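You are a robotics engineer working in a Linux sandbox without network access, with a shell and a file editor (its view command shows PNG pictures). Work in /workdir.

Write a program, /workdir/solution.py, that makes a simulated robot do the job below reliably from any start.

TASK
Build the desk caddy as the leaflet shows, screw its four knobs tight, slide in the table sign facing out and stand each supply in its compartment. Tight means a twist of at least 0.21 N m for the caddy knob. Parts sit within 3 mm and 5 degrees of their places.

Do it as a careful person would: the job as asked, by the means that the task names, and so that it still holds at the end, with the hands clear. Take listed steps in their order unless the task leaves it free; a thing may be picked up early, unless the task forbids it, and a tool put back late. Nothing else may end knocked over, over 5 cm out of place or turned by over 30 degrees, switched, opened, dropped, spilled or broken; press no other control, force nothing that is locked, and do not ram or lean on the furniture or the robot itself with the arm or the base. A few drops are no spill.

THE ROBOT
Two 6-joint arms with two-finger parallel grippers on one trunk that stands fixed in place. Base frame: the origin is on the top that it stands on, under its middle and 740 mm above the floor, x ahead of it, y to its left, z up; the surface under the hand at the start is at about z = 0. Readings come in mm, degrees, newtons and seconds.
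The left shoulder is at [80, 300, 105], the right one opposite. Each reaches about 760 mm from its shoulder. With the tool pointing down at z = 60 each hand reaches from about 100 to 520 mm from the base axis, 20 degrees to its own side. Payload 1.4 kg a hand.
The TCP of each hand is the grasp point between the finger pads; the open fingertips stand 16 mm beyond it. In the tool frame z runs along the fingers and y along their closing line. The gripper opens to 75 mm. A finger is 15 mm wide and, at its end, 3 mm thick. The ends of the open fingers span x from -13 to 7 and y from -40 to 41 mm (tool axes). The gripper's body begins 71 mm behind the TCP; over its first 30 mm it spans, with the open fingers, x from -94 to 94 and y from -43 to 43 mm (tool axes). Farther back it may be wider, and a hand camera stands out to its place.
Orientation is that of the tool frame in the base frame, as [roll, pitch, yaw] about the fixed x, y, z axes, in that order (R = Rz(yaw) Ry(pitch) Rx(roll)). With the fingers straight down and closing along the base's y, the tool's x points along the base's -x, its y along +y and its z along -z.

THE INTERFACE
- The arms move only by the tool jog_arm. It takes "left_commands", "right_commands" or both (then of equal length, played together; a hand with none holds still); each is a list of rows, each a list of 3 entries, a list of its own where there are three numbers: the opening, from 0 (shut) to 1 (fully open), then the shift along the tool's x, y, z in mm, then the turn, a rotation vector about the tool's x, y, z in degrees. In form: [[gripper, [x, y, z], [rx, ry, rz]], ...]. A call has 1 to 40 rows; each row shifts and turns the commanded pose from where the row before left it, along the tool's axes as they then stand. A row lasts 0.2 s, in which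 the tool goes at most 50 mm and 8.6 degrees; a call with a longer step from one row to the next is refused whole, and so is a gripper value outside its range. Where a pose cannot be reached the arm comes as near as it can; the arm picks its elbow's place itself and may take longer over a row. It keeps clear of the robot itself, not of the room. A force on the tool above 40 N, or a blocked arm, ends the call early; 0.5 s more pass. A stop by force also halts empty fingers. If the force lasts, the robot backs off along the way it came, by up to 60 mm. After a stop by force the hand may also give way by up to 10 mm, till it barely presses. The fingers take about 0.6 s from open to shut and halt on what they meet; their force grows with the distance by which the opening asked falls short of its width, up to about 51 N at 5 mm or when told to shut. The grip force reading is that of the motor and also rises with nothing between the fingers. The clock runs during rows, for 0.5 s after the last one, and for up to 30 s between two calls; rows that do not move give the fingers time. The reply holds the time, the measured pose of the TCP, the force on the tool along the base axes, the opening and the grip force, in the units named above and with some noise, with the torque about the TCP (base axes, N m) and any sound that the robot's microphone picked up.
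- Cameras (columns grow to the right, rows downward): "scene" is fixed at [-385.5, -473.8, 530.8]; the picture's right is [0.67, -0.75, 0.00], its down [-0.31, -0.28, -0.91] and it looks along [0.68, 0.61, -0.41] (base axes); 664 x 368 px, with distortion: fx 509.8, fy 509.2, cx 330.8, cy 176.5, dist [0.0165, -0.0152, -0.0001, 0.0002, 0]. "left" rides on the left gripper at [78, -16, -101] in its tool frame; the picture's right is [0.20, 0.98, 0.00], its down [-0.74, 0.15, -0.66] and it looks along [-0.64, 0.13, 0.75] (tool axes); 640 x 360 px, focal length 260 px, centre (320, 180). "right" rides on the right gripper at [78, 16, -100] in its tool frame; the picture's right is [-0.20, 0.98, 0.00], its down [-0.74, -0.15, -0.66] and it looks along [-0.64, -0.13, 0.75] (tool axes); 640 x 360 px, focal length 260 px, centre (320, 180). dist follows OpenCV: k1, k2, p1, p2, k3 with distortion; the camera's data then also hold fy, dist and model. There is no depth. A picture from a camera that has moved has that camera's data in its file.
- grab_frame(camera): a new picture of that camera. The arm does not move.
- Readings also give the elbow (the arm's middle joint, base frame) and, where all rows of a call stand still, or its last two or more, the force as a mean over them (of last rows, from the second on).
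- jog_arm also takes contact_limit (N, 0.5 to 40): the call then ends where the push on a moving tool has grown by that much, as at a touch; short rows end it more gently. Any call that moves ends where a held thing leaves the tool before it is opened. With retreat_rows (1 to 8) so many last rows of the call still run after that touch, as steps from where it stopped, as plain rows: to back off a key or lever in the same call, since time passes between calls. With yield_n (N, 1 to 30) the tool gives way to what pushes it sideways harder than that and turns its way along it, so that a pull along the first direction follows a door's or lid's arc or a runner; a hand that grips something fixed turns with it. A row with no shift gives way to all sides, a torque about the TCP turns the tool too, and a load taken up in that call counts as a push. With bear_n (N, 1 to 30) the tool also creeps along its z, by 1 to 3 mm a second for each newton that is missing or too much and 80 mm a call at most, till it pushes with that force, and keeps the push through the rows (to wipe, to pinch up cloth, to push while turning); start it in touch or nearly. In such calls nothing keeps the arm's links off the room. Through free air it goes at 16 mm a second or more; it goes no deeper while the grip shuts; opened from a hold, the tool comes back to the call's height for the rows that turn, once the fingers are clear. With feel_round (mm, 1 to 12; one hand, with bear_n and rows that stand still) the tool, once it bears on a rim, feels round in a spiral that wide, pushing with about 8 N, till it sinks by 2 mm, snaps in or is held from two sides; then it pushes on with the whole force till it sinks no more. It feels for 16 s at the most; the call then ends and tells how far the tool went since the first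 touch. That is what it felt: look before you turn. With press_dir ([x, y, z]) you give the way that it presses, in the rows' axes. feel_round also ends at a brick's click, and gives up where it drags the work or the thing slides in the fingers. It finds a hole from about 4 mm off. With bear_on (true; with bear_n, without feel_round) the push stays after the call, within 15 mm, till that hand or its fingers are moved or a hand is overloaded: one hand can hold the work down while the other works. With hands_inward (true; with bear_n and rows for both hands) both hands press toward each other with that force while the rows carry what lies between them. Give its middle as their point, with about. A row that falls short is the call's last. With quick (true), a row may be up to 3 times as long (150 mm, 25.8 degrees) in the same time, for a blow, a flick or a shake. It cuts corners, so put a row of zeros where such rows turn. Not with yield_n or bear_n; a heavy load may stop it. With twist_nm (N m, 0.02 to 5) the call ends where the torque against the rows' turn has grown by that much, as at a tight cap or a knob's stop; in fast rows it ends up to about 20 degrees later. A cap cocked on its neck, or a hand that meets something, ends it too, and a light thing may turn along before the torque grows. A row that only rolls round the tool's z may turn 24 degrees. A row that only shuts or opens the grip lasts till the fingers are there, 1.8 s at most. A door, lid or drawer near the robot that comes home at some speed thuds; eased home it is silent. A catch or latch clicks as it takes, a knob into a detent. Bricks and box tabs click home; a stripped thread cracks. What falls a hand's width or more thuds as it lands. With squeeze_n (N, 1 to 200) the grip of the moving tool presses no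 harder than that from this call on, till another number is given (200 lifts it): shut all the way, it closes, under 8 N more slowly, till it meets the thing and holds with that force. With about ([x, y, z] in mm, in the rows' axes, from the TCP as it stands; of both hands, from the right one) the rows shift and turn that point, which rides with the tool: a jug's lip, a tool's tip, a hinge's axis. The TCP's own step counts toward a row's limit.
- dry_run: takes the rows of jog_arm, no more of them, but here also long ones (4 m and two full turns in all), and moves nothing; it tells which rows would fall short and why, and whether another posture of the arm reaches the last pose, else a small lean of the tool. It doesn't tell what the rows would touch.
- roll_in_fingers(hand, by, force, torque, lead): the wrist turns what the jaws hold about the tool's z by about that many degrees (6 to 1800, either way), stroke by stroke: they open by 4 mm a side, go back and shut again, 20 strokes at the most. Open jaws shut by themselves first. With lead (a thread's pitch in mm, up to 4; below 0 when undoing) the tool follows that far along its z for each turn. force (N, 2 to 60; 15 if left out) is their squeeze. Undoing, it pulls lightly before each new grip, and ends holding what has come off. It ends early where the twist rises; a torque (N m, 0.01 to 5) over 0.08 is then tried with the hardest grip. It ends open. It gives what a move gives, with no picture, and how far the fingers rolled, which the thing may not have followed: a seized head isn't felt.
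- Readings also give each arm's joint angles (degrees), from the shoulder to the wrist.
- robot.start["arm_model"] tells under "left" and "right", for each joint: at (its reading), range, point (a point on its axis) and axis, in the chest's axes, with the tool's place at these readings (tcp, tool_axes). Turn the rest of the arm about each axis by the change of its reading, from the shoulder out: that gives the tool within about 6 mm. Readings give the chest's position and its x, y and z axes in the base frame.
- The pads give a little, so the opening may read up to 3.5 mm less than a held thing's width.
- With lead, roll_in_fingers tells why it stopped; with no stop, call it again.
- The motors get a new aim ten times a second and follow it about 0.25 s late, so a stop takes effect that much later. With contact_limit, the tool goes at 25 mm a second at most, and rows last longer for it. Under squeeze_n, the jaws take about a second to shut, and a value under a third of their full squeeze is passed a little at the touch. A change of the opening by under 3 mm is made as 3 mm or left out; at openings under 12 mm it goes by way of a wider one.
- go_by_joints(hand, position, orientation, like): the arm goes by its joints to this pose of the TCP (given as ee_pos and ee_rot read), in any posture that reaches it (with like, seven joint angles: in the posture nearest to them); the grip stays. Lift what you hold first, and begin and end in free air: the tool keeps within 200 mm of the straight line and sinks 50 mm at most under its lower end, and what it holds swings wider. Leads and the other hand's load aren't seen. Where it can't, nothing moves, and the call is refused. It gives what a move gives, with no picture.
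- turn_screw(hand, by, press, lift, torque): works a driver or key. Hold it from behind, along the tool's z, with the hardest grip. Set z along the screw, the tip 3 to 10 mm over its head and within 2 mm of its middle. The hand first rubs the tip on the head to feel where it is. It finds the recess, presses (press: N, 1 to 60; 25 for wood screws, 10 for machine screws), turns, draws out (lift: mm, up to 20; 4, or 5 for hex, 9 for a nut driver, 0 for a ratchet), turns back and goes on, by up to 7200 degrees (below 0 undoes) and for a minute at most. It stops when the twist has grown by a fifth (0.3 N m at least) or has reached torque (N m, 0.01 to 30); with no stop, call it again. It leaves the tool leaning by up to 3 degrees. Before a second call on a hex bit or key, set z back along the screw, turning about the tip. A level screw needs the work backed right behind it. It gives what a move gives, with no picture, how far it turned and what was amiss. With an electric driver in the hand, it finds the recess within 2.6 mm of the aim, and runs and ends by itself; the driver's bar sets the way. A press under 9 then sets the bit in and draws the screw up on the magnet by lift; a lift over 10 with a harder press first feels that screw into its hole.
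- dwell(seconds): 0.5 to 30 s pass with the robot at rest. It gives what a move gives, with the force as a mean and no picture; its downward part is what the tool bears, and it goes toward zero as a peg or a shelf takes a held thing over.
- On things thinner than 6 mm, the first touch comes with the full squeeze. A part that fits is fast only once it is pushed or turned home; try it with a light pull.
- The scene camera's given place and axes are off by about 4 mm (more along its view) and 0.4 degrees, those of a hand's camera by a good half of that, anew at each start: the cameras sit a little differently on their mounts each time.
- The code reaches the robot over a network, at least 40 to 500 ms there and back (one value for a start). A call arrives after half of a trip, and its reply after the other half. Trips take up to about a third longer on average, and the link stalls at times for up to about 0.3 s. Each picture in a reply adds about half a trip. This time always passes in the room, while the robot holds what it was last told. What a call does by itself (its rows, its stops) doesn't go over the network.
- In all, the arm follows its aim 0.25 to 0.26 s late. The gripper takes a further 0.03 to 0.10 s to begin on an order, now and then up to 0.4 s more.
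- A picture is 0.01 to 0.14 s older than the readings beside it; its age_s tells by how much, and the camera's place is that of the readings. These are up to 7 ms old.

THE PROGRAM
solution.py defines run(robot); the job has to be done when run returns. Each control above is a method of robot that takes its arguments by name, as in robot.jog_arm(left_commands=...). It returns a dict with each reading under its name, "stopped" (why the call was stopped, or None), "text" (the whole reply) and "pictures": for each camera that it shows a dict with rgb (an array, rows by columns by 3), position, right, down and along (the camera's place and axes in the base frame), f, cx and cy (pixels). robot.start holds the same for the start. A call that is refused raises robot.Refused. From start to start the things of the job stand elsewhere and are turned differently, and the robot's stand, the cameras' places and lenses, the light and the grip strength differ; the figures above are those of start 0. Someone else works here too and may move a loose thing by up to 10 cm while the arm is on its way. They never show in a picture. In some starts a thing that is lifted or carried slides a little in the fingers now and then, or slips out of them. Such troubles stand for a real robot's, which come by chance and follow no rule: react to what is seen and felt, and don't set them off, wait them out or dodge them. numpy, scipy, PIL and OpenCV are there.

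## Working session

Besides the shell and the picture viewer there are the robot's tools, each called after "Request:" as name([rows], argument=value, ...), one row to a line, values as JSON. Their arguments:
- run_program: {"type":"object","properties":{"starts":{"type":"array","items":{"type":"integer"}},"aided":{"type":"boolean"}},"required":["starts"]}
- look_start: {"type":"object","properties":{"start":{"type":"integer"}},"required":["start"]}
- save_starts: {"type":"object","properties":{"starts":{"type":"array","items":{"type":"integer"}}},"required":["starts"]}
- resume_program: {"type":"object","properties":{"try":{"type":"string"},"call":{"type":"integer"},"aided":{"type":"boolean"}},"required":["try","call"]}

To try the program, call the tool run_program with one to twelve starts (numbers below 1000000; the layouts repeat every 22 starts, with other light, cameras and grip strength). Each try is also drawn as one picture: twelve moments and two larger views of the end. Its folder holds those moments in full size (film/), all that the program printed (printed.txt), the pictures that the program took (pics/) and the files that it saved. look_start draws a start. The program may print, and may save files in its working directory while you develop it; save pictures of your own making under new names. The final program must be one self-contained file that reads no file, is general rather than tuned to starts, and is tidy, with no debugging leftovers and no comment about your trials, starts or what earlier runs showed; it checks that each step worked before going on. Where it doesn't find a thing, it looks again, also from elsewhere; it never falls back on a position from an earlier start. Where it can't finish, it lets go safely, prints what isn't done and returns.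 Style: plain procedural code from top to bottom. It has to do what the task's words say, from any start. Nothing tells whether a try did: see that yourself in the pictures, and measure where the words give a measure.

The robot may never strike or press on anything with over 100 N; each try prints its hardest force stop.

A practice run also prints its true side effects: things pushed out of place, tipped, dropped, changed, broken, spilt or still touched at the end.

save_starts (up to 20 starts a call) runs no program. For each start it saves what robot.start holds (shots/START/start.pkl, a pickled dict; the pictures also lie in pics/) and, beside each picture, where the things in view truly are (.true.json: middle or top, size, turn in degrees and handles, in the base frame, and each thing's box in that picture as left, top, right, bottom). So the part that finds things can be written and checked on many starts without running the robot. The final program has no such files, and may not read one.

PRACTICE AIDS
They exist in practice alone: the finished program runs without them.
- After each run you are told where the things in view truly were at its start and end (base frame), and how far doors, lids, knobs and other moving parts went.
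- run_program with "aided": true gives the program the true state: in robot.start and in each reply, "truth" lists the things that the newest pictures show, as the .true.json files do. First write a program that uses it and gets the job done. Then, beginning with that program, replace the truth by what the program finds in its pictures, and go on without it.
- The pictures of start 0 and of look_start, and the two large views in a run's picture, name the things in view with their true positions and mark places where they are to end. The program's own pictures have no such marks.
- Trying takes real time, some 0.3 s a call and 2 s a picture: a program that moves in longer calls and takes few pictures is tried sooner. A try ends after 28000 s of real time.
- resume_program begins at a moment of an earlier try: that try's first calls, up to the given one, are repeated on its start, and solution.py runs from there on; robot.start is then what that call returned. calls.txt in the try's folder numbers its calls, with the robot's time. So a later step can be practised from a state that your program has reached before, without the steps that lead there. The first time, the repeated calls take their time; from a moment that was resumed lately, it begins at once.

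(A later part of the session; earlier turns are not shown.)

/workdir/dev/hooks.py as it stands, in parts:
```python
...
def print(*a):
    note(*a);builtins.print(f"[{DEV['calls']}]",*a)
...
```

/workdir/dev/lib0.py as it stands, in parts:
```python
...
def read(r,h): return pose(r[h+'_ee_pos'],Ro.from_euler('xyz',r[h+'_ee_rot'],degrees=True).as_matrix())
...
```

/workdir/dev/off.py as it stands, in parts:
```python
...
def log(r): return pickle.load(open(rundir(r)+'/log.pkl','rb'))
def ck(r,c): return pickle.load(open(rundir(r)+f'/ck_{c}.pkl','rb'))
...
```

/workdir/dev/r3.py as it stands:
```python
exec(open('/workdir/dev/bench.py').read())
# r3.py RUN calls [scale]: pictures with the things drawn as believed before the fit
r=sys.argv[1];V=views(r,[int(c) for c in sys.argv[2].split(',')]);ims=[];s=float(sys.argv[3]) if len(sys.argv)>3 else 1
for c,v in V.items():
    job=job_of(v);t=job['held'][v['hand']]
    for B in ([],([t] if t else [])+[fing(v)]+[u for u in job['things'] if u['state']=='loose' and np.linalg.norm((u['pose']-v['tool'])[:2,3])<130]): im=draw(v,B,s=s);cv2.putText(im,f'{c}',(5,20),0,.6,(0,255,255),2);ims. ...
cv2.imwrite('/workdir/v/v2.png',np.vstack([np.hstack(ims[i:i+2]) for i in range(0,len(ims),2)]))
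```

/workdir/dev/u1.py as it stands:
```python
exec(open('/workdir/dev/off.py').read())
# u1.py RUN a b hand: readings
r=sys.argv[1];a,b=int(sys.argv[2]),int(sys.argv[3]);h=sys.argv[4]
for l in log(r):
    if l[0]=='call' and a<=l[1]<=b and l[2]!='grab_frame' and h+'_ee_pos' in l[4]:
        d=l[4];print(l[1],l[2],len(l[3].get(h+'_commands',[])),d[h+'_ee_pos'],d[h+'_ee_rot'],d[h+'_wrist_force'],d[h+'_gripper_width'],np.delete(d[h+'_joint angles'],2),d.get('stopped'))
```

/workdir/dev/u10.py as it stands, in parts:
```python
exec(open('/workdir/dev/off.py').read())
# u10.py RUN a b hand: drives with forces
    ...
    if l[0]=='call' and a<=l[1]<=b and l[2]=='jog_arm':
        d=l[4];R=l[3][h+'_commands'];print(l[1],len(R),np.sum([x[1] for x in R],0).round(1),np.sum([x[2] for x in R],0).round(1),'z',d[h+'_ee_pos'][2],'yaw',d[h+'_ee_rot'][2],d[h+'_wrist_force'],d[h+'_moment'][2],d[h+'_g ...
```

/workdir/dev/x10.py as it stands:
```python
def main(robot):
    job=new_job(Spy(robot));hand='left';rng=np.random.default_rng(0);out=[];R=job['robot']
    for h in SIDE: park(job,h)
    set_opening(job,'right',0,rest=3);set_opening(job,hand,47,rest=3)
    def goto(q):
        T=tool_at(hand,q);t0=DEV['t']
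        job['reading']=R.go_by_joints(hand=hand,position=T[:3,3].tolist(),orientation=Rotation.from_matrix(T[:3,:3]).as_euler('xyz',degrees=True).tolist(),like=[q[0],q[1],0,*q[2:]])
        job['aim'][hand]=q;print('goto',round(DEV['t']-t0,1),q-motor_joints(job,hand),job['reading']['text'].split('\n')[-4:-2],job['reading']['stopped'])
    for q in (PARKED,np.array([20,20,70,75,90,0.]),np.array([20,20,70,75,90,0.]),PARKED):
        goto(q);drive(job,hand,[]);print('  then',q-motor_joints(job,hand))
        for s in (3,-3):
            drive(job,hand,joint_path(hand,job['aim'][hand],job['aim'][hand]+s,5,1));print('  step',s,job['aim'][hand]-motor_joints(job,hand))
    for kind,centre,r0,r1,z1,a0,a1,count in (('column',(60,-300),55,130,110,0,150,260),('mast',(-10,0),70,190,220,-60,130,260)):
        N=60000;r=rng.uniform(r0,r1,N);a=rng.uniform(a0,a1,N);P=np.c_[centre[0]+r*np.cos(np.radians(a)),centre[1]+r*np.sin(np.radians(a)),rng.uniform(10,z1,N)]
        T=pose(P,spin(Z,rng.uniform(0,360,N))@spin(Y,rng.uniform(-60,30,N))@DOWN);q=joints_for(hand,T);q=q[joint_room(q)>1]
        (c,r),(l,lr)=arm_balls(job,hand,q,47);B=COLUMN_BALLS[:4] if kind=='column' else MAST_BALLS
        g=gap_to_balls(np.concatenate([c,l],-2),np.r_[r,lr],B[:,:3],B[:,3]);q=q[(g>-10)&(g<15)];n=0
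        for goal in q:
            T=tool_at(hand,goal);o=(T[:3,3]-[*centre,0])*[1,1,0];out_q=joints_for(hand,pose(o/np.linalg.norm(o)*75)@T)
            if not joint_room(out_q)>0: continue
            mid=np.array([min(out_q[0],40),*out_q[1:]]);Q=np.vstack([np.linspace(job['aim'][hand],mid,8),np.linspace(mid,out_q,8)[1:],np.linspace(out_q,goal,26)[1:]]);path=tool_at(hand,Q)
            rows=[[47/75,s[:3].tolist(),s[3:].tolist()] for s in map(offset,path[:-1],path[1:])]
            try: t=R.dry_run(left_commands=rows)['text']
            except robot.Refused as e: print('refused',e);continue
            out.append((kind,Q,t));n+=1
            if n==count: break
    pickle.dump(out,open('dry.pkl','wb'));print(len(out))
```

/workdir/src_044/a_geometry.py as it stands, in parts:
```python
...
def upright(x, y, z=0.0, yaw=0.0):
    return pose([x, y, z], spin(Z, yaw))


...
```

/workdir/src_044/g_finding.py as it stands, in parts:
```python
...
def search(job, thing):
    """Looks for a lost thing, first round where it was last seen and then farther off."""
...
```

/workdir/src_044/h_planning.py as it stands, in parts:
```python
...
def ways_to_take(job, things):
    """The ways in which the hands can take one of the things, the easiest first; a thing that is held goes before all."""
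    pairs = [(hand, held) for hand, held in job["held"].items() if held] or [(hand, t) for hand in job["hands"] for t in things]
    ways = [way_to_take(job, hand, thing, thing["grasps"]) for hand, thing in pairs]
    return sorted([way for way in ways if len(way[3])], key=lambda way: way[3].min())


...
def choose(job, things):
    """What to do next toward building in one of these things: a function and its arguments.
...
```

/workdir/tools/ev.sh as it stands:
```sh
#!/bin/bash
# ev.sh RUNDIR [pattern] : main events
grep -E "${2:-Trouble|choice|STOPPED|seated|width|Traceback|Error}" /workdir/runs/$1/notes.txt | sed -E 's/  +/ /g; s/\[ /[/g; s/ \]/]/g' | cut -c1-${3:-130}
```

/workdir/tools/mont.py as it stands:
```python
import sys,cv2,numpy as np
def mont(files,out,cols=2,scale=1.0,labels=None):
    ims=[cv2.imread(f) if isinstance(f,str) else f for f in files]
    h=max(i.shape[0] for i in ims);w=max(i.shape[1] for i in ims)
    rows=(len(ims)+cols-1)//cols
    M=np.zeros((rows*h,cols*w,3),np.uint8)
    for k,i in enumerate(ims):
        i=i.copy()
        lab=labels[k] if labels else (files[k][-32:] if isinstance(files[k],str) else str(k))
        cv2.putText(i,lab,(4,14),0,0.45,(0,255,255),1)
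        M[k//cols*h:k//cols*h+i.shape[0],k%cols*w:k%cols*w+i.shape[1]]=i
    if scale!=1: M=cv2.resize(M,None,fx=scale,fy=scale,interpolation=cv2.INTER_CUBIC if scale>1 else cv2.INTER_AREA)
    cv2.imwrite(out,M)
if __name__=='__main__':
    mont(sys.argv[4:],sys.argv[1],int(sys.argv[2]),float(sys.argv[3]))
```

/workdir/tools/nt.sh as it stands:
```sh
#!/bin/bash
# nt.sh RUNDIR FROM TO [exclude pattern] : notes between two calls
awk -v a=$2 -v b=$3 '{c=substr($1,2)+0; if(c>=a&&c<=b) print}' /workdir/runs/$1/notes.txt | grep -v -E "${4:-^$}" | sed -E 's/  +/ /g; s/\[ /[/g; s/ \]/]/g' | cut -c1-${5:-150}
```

```bash
cd /workdir && cat > dev/u11.py <<'EOF'
exec(open('/workdir/dev/off.py').read())
import re
for d in sorted(glob.glob('/workdir/runs/044*')):
    out=[]
    for l in log(d.split('/')[-1]):
        if l[0]=='call' and l[2]=='jog_arm' and 'twist_nm' in l[3]:
            s=l[4].get('stopped');h='left' if 'left_commands' in l[3] else 'right';R=l[3][h+'_commands']
            out.append(('Q' if 'quick' in l[3] else 's')+(f"{re.search(r'row (\d+)',s)[1]}/{len(R)}" if s else '.'))
    print(d[-3:],' '.join(out).replace('. ','.'))
EOF
python3 dev/u11.py; python3 - <<'EOF'
exec(open('/workdir/dev/off.py').read())
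for l in log('044_start311'):
    if l[0]=='call' and l[1] in(1323,): print(l[3]);print(l[4]['text'][:700])
EOF
```

```text
311 Q.Q.Q.Q.Q.Q.Q3/13 Q.s.s25/34 Q.Q.Q.Q.Q.Q.Q.Q.s32/34 Q.Q3/6 Q4/6 Q.Q.Q3/6 Q.Q.Q.Q3/6 Q.Q.Q4/6 Q.Q3/6 Q.Q.Q.Q.Q.Q.Q.Q4/6 Q.Q3/6 s.s.s.s.s8/12 Q.Q3/6 Q.Q4/6 Q.Q3/6 Q3/6 Q3/6 Q3/6 Q3/6 Q3/6 Q3/6 Q3/6 Q.Q.Q.Q.Q3/6 Q.Q4/6 Q.Q3/6 Q.Q3/6 Q3/6 s.s.s.s.s.s.s3/13
313 Q.Q.Q.Q.Q.Q.Q.Q.s.s19/32 Q.Q.Q.Q.Q.Q.Q.Q5/13 Q.s28/33 Q.Q.Q.Q.Q.Q13/13 Q.Q.s.s3/33 Q.Q.Q.Q.Q.Q.Q.Q.s.s8/33
325 Q.Q.Q.Q.Q.Q.Q.Q.s.s27/30 Q.Q.Q.Q.Q.Q.Q.Q.Q.Q.Q.Q.Q.Q.Q.s.s13/19 Q.Q.Q.Q.Q.Q.Q.Q.Q.Q.Q.Q.Q6/9 Q.s.s15/20 Q.Q.Q.Q.Q.Q.Q.Q.s.s9/32
326 Q.Q.Q.Q.Q.Q.Q.Q.s.s7/33 Q.Q.Q.Q.Q.Q.Q.Q.s31/34 Q.Q.Q3/14 Q3/14 Q3/14 Q3/14 Q3/14 Q.Q.Q3/14 Q.Q4/14 s.s.s4/35 Q.Q3/11 Q4/11 Q3/11 Q3/11 Q4/11 Q.Q4/11 Q4/11 Q.Q3/11 Q4/11 Q.Q4/11 Q4/11 Q4/11 Q3/11 Q.s.s.s23/26
327 Q.Q3/14 Q3/14 Q3/14 Q3/14 Q3/14 Q.Q3/14 Q.Q3/14 Q10/14 Q.Q3/14 s.s.s13/35 Q.Q.Q.Q.Q.Q.Q.Q.s33/34 Q.Q.Q.Q.Q.Q.Q.Q.s32/34 Q.Q.Q.Q4/6 Q4/6 Q3/6 Q.Q.Q4/6 Q4/6 Q.Q3/6 Q.Q.Q.Q.Q.Q.Q.Q.Q.Q3/6 Q.Q.s.s.s.s5/13
328 Q.Q.Q.Q.Q.Q.Q.Q.s31/34 Q.Q3/14 Q10/14 Q.Q.Q3/14 Q3/14 Q3/14 Q.Q.Q3/14 s.s30/35 Q.Q.Q.Q.Q.Q.Q.Q.s.s4/33 Q.Q.Q3/11 Q.Q.Q.Q.Q.Q3/11 Q.Q11/11 s.s17/27
{'left_commands': [[0.0, [-0.866007865027683, -2.8160980208258835, 5.042055768952565], [0.35884899077429405, -0.1289716136373019, 0.09306474790339757]], [0.0, [1.1305790992029472, -3.7885583487830132, -3.3871455105069828], [0.7553193197490903, -0.07568780780247136, 21.931729225566468]], [0.0, [0.7008515360953425, 0.10007211492353463, 0.6059617241310065], [-0.23030247036532553, 0.101050231034125, 20.996033863985677]], [0.0, [0.13665658827689242, 0.729323364692732, 0.4597703028337463], [-0.4959871013924614, -0.0452154872749146, 20.997624546455445]], [0.0, [0.8109404537462197, -0.6442192045997501, 0.06213609904882844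], [0.004108080532352379, 0.11259299360418311, 20.998636492009794]], [0.0, [7.105427357601002e-15, -2.842170943040401e-14, 0.0], [0.0, 0.0, 0.0]]], 'quick': True, 'twist_nm': 0.24}
t: 2335.6
left_ee_pos: [150.6, 170.8, 95.2]
left_ee_rot: [-178.3, -0.8, -153.1]
left_wrist_force: [1.2, -2.2, 2.0]
left_moment: [-0.05, 0.08, -0.06]
left_gripper_width: 26.3
left_finger_force: 54.9
left_joint angles: [38.7, -24.0, 0.0, 130.4, 72.4, 88.6, 65.7]
left_elbow: [-8.0, 355.1, 346.1]
right_ee_pos: [261.9, -355.9, 330.6]
right_ee_rot: [-179.6, 49.2, 165.6]
right_wrist_force: [0.0, -0.5, 0.4]
right_moment: [0.02, -0.02, -0.03]
right_gripper_width: 0.0
right_finger_force: 42.6
right_joint angles: [-15.8, -30.1, 0.0, 85.9, 75.0, 89.3, -1.0]
right_elbow: [-48.0, -269.0, 333.0]
left joints allow a turn about the tool's z of: [210.0, -50.0]
chest position: [0.1, 0.0, 105.0]
chest axes: [[1
```

```bash
cd /workdir && cat > dev/u12.py <<'EOF'
exec(open('/workdir/dev/off.py').read())
import time
np.set_printoptions(precision=2,suppress=True)
note=print
job=ck('044_start325',1297)
T={t['name']:t for t in job['things']}
T['pencil tube']['pose']=upright(326,-248)
t0=time.time()
for w in ways_to_take(job,[T['crayon tube']]): print(w[0],len(w[2]),w[3].min())
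try: choose(job,[T['crayon tube']])
except RuntimeError as e: print(e)
print(time.time()-t0)
EOF
python3 dev/u12.py; for r in 313 326 328; do echo $r; bash tools/ev.sh 044_start$r "choice|Trouble" 100 | grep -B1 -A1 Trouble | grep -v "^--"; done
```

```text
left 21 0.9
right 20 1.0595505065721742
direct crayon tube 6.702833175390761
choice build right crayon tube 29.999999999999993 [-25. -25.] 14.999999999999998
41.128721952438354
313
[281 411s] choice relay left post 35.0 [87.38 -103.78] 107.47
[289 429s] Trouble: the hand does not settle over the post
[290 430s] choice relay left post 30.0 [303.55 385.88] -168.49
326
[707 1223s] choice build left knob 0.0 [-54. -54.] 30.0
[733 1270s] Trouble: the knob's thread has not caught
[734 1272s] choice build left knob 0.15 [-54. -54.] 15.0
[1757 3143s] choice relay left pencil tube 45.06 [351.37 333.52] 60.2
[1760 3156s] Trouble: the pencil tube does not sit in the fingers as it should
[1761 3158s] choice relay left pencil tube 45.06 [94.86 749.97] 136.22
[1774 3187s] choice build left pencil tube 30.0 [-25. 25.] 165.0
[1792 3242s] Trouble: the pencil tube does not sit in the fingers as it should
[1793 3244s] choice relay left pencil tube 29.87 [318.07 337.66] 49.29
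[1806 3275s] choice build left pencil tube 30.0 [-25. 25.] 165.0
[1824 3328s] Trouble: the pencil tube does not sit in the fingers as it should
[1825 3331s] choice relay left pencil tube 29.5 [321.31 316.67] 45.32
[1838 3364s] choice build left pencil tube 30.0 [-25. 25.] -75.0
[1843 3406s] Trouble: something is in the hand's way
[1844 3408s] choice build left pencil tube 30.0 [-25. 25.] 165.0
[1862 3468s] Trouble: the pencil tube does not sit in the fingers as it should
[1863 3470s] choice relay left pencil tube 29.03 [342.93 182.61] 33.74
[1906 3599s] choice build left pencil tube 30.0 [-25. 25.] 180.0
[1921 3654s] Trouble: the pencil tube does not sit in the fingers as it should
[1922 3657s] choice relay left pencil tube 30.16 [58.19 552.88] 17.63
328
[263 470s] choice build right post 15.0 [54. 54.] 180.0
[266 470s] Trouble: there is no free way
[267 474s] choice build left post 15.0 [54. 54.] 180.0
[366 645s] choice build right yellow wall 0.0 [54. -0.] 90.0
[385 675s] Trouble: a pose is out of reach
[386 676s] choice slide_caddy left post 30.0 [211.79 -138.11] 37.84
[402 706s] Trouble: the caddy is not where it was
[423 745s] choice build right yellow wall 1.47 [54. -0.] 90.0
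[1222 2265s] choice build right table sign 28.14 [0. -58.45] 0.0
[1232 2281s] Trouble: the hand does not settle over the table sign
[1233 2283s] choice build right table sign 28.14 [0. -58.45] 0.0
[1241 2293s] Trouble: the hand does not settle over the table sign
[1242 2294s] choice build right table sign 28.14 [0. -58.45] 0.0
[1250 2304s] Trouble: the hand does not settle over the table sign
[1251 2306s] choice build right table sign 28.14 [0. -58.45] 0.0
[1261 2318s] Trouble: the hand does not settle over the table sign
[1262 2320s] choice build right table sign 28.14 [0. -58.45] 0.0
[1270 2329s] Trouble: the hand does not settle over the table sign
[1271 2331s] choice slide_caddy right yellow wall 10.0 [233.96 -139.63] 93.58
[1303 2433s] choice build right table sign 22.0 [0. -58.45] 0.0
[1307 2439s] Trouble: a pose is out of reach
[1308 2440s] choice build right table sign 34.46 [0. -58.45] 0.0
[1321 2454s] choice build right table sign 22.76 [0. -58.45] 0.0
[1331 2454s] Trouble: there is no free way
[1332 2468s] choice build right table sign 22.76 [0. -58.45] 0.0
[1410 2600s] choice build right crayon tube 30.0 [-25. -25.] -120.0
[1418 2643s] Trouble: the crayon tube is not where it was
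[1521 2807s] Trouble: the crayon tube is nowhere to be seen
[1544 2854s] choice build right crayon tube 30.0 [-25. -25.] -135.0
```

```bash
cd /workdir && bash tools/nt.sh 044_start326 1735 1800 "settle|lag|signs|reach miss|CHECK|eased" 130 | awk '{$2="";print}' | cut -c1-120; python3 dev/r3.py 044_start326 1760,1792 1
```

```text
[1735  width 7.2 8.8
[1740  locate caddy 0.56 0.74 [-0.89 2.21 0.78 0.02 0.16 2.53]
[1740  direct pencil tube 3.43
[1740  choice build left pencil tube 30.0 [-25. 25.] 165.0
[1743  locate pencil tube 1.0 0.35 [3.65 -1.74 3. -0.74 -0.46 -0.]
[1746  locate pencil tube 1.0 0.35 [0.01 1.29 -0.69 -0.09 0.51 0.01]
[1748  locate pencil tube 0.98 0.35 [-0.33 -0.22 0.02 -0.05 0.03 -0.]
[1750  locate pencil tube 0.94 0.66 [-2.85 -2.53 -0.67 -1.27 1.49 0.01]
[1750  at grasp [0.71 0.29 -1.58 0.78 1.75 0.6]
[1751  width 33.6 35.0
[1754  in hand pencil tube 0.47 0.65 [4.44 0.5 2.39 0.43 -2.47 -0.01] [4.44 0.5 2.39 0.43 -2.47 -0.01]
[1757  locate caddy 0.66 0.48 [-0.88 0.67 0.52 0.14 -0.01 -0.21]
[1757  in hand pencil tube 0.0 0.32 [-28.74 -6.94 4.3 -4.1 15.28 0.06] [-28.58 -7.56 4.3 -4.31 15.22 0.03]
[1757  direct pencil tube inf
[1757  choice relay left pencil tube 45.06 [351.37 333.52] 60.2
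[1760  in hand pencil tube 0.0 0.0 [0.46 0.02 -0.74 0.08 -0.23 -0.] [0.43 0.1 -0.74 -0.14 -0.29 0.]
[1760  Trouble: the pencil tube does not sit in the fingers as it should
[1761  direct pencil tube inf
[1761  choice relay left pencil tube 45.06 [94.86 749.97] 136.22
[1764  in hand pencil tube 0.3 0.3 [0.81 -0.69 -1.52 -0.12 -0.92 -0.] [0.78 -0.61 -1.51 -0.33 -0.98 -0.]
[1766  in hand pencil tube 0.3 0.3 [0.36 -0.4 -0.77 -0.07 -0.46 -0.] [0.75 -0.66 -1.52 -0.35 -0.98 -0.]
[1768  in hand pencil tube 0.3 0.3 [-0.19 -0.12 0.32 -0.13 0.1 0.] [0.56 -0.73 -1.2 -0.46 -0.88 -0.]
[1774  locate pencil tube 0.88 0.95 [25.59 9.32 1.72 0.1 -0.55 0.]
[1774  direct pencil tube 4.75
[1774  choice build left pencil tube 30.0 [-25. 25.] 165.0
[1777  locate pencil tube 1.0 0.97 [-0.43 0.36 -0.23 -0.08 0.56 -0.]
[1780  locate pencil tube 1.0 0.98 [0.24 0.05 -0.18 -0.02 -0.06 0.]
[1782  locate pencil tube 0.94 0.98 [-1.81 -2.77 -0.53 -1.33 0.85 0.]
[1782  at grasp [0.84 0.2 -1.89 0.98 1.17 0.47]
[1783  width 33.1 35.0
[1786  in hand pencil tube 0.92 0.92 [2.47 -0.13 3.78 0.07 -1.37 0.] [2.47 -0.13 3.78 0.07 -1.37 0.]
[1789  locate caddy 0.63 0.46 [1.24 0.73 -0.36 -0.01 -0.23 -0.22]
[1789  in hand pencil tube 0.3 0.3 [-0.02 0.11 1.04 0.06 0.09 -0.] [0.18 -0.63 1.04 -0.22 0.01 -0.]
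[1792  locate caddy 0.59 0.45 [-1.05 -0.72 0.27 0.01 -0.01 0.17]
[1792  in hand pencil tube 0.0 0.0 [-0.01 -0.4 -1.66 -0.22 -0.42 -0.] [0.18 -1.09 -1.13 -0.47 -0.46 0.]
[1792  Trouble: the pencil tube does not sit in the fingers as it should
[1793  direct pencil tube inf
[1793  choice relay left pencil tube 29.87 [318.07 337.66] 49.29
[1796  in hand pencil tube 0.35 0.35 [0. 0.01 0.13 -0.04 -0.04 -0.] [0.19 -0.67 0.65 -0.29 -0.07 -0.]
[1798  in hand pencil tube 0.33 0.33 [0.04 0.11 0.17 0.04 -0.01 -0.] [0.23 -0.56 0.82 -0.23 -0.08 -0.]
[1800  in hand pencil tube 0.34 0.34 [0.04 0.06 0.07 0.01 -0.01 -0.] [0.23 -0.59 0.81 -0.24 -0.08 -0.]
```

View /workdir/v/v2.png

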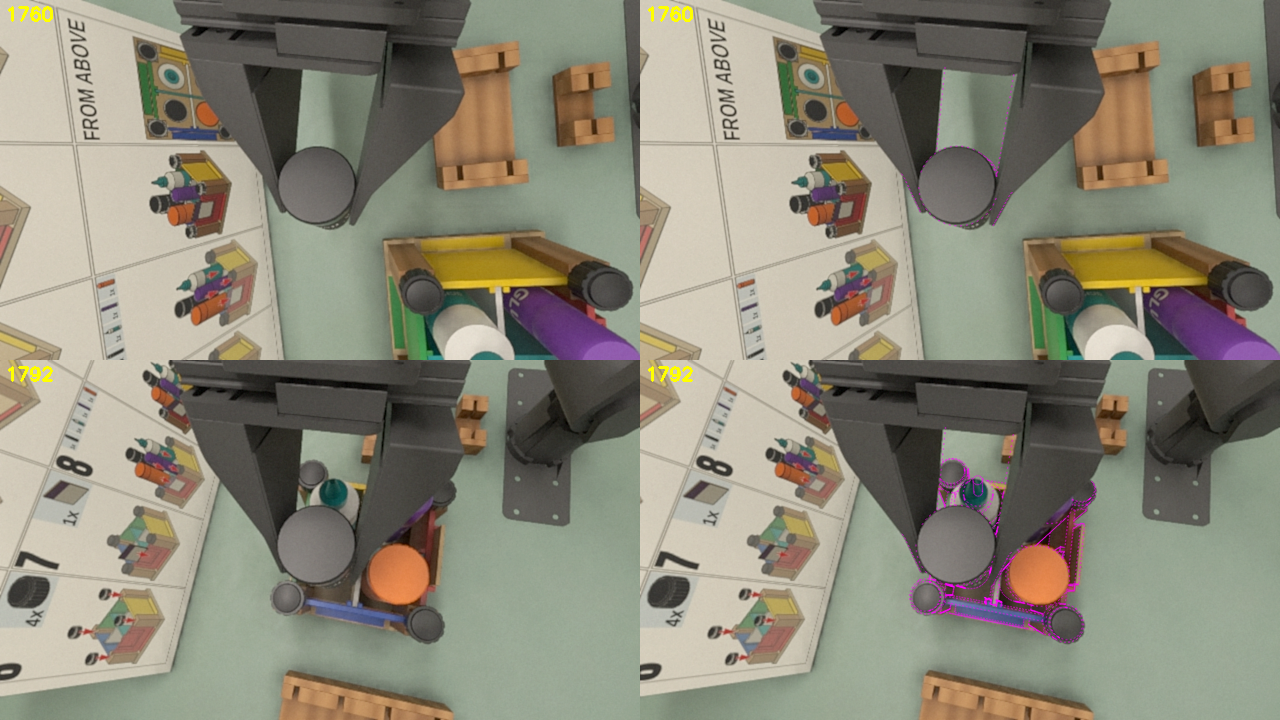

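```bash
cd /workdir && bash tools/nt.sh 044_start328 1222 1345 "signs|CHECK|eased|locate" 130 | awk '{$2="";print}' | cut -c1-110 | head -90; python3 dev/u1.py 044_start328 1226 1232 right
```

```text
[1222  direct table sign 6.83
[1222  choice build right table sign 28.14 [0. -58.45] 0.0
[1226  reach miss [-5.78 -1.92 -21.03 0.68 -9.02 -0.19]
[1227  lag [0.43 0.34 0.1 0.03 0.42 0.52] [1.08 -1.73 0.16]
[1228  reach miss [-2.66 1.7 0.87 -0.56 -0.29 0.04]
[1229  lag [0.11 0.14 0.17 0.26 0.28 0.26] [0.92 -0.69 -0.65]
[1230  reach miss [1.27 0.14 -0.56 0.07 -0.19 -0.01]
[1231  settle [1.3 -0.29 -5.82 1.23 -0.64 0.48]
[1232  settle [0.93 -0.02 -5.15 0.64 -0.27 0.32]
[1232  Trouble: the hand does not settle over the table sign
[1233  direct table sign 9.53
[1233  choice build right table sign 28.14 [0. -58.45] 0.0
[1237  reach miss [-3.1 -0.7 -20. 0.18 -3.74 0.1]
[1238  lag [0.17 -0.01 -0.1 0.02 0.21 0.23] [1.08 -0.43 0.25]
[1239  reach miss [-1.14 1.53 0.42 -0.45 0.12 -0.1]
[1240  settle [1.17 -0.69 -6.23 1.05 -0.84 0.18]
[1241  settle [0.28 0.29 -5.75 0.71 -0.28 0.48]
[1241  Trouble: the hand does not settle over the table sign
[1242  direct table sign 11.71
[1242  choice build right table sign 28.14 [0. -58.45] 0.0
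[1246  reach miss [-3.28 -0.78 -19.39 -0.02 -3.67 0.11]
[1247  lag [-0.2 -0.32 -0.1 0.12 0.08 -0.18] [0.61 0.53 -0.24]
[1248  reach miss [-0.01 1.26 0.5 0.21 -0.46 -0.03]
[1249  settle [0.76 -0.16 -6.19 0.99 -0.8 0.41]
[1250  settle [0.92 -0.4 -5.69 0.77 -0.17 0.14]
[1250  Trouble: the hand does not settle over the table sign
[1251  direct table sign 14.51
[1251  choice build right table sign 28.14 [0. -58.45] 0.0
[1255  reach miss [-3.58 -0.57 -20.04 -0.15 -3.62 -0.06]
[1256  lag [0.07 0.05 0.24 0.42 0.22 -0.06] [0.76 -0.37 -1.17]
[1257  reach miss [-1.02 1.85 -0.62 -0.44 -0.23 -0.23]
[1258  lag [0.21 0.36 0.26 0.29 0.16 0.17] [0.48 -0.67 -0.74]
[1259  reach miss [-0.41 -0.52 0.56 -0.03 0.29 0.24]
[1260  settle [0.96 -0.06 -5.11 1.05 -1. 0.32]
[1261  settle [1. 0.12 -4.65 0.45 -0.44 0.22]
[1261  Trouble: the hand does not settle over the table sign
[1262  direct table sign 16.83
[1262  choice build right table sign 28.14 [0. -58.45] 0.0
[1266  reach miss [-1.98 0.1 -19.99 -0.15 -3.5 -0.06]
[1267  lag [0.17 0.23 0.32 0.22 0.12 0.22] [-0.07 -0.87 -0.91]
[1268  reach miss [-1.31 0.88 -0.56 -0.1 0.21 0.08]
[1269  settle [1.9 0.41 -5.19 0.99 -0.71 0.3]
[1270  settle [1.09 0.82 -4.88 0.65 -0.07 0.33]
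[1270  Trouble: the hand does not settle over the table sign
[1271  direct table sign inf
[1271  choice slide_caddy right yellow wall 10.0 [233.96 -139.63] 93.58
[1275  reach miss [0.82 -0.65 -35. -0.1 0.32 -0.23]
[1276  lag [0.18 0.13 -0.15 0.12 -0.04 0.35] [1.47 0.2 0.14]
[1277  reach miss [2.49 0.49 -0.59 0.14 -0.08 -0.22]
[1278  lag [0.26 0.26 -0.26 -0.05 0.16 0.38] [1.18 0.1 0.08]
[1279  reach miss [-0.63 0.06 0.02 0. -0.34 0.11]
[1280  settle [-0.99 -0.32 -0.42 0.16 -0.03 0.03]
[1281  width 4.2 8.8
[1286  direct table sign inf
[1286  choice slide_caddy right green wall 10.0 [232.34 -141.06] 108.01
[1290  reach miss [1.52 1.02 -35. 0.49 0.37 0.35]
[1291  lag [-0.14 0.28 -0.21 -0.2 -0. -0.13] [0.55 -0.2 0.05]
[1292  reach miss [-0.17 0.86 -0.2 0.07 -0.23 -0.05]
[1293  settle [0.62 -0.45 -0.43 0.07 -0.13 -0.05]
[1294  width 7.4 8.8
[1299  direct table sign 5.87
[1299  choice build right table sign 28.58 [0. -58.45] 0.0
[1303  direct table sign 5.14
[1303  choice build right table sign 22.0 [0. -58.45] 0.0
[1307  Trouble: a pose is out of reach
[1308  direct table sign 7.17
[1308  choice build right table sign 34.46 [0. -58.45] 0.0
[1313  direct table sign 8.39
[1313  choice build right table sign 22.76 [0. -58.45] 0.0
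[1317  direct table sign 10.85
[1317  choice build right table sign 22.0 [0. -58.45] 0.0
[1321  direct table sign 7.8
[1321  choice build right table sign 22.76 [0. -58.45] 0.0
[1331  Trouble: there is no free way
[1332  direct table sign 9.86
[1332  choice build right table sign 22.76 [0. -58.45] 0.0
[1336  direct table sign 11.09
[1336  choice build right table sign 34.46 [0. -58.45] 0.0
[1340  reach miss [1.04 0.43 -18.13 -1.3 -22.77 -0.47]
[1341  lag [-0.84 0.54 0.37 0.72 1.03 -1.6] [1.44 0.54 -1.02]
[1342  reach miss [-0.46 2.12 0.36 -2.21 0.38 -2.03]
[1343  lag [-0.8 0.49 0.36 1.28 1.48 -1.69] [3.49 1.61 -2.22]
[1344  reach miss [1.2 1.96 -0.41 -0.86 0.5 0.]
[1345  lag [-0.88 0.49 0.22 1.18 1.33 -1.68] [3.3 2.27 -1.86]
1227 jog_arm 7 [147.9, -278.7, 81.4] [161.1, -9.6, -86.7] [1.7, 2.1, 1.4] 23.3 [ 34.2 -15.7 133.5  83.3  88.2 -57.8] None
1229 jog_arm 6 [150.1, -282.3, 83.0] [161.7, -9.9, -86.6] [1.2, 3.1, 1.5] 23.3 [ 33.5 -16.2 133.4  83.6  89.1 -58.5] None
1231 jog_arm 6 [145.5, -287.3, 68.0] [162.1, -20.7, -83.2] [0.9, -3.9, 10.7] 23.0 [ 42.7 -10.7 137.3  80.1  95.3 -49.5] None
1232 jog_arm 3 [145.0, -287.2, 67.3] [161.4, -21.0, -82.9] [0.9, -2.7, 16.7] 22.9 [ 42.8 -10.1 137.4  80.1  95.1 -49.6] None
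```

```bash
cd /workdir && wc -l src/*.py && diff -rq src src_044; ls runs | tail -20
```

```text
   150 src/a_geometry.py
   104 src/b_models.py
   112 src/bb_kinds.py
   229 src/c_vision.py
   367 src/d_motion.py
   333 src/e_looking.py
    77 src/f_survey.py
   180 src/g_finding.py
   279 src/h_planning.py
   386 src/i_skills.py
    95 src/z_main.py
  2312 total
037_start238
037_start239
037_start240
039_start250
039_start251
040_start267
040_start269
040_start271
040_start272
040_start281
040_start282
040_start283
040_start284
043_start0
044_start311
044_start313
044_start325
044_start326
044_start327
044_start328
```

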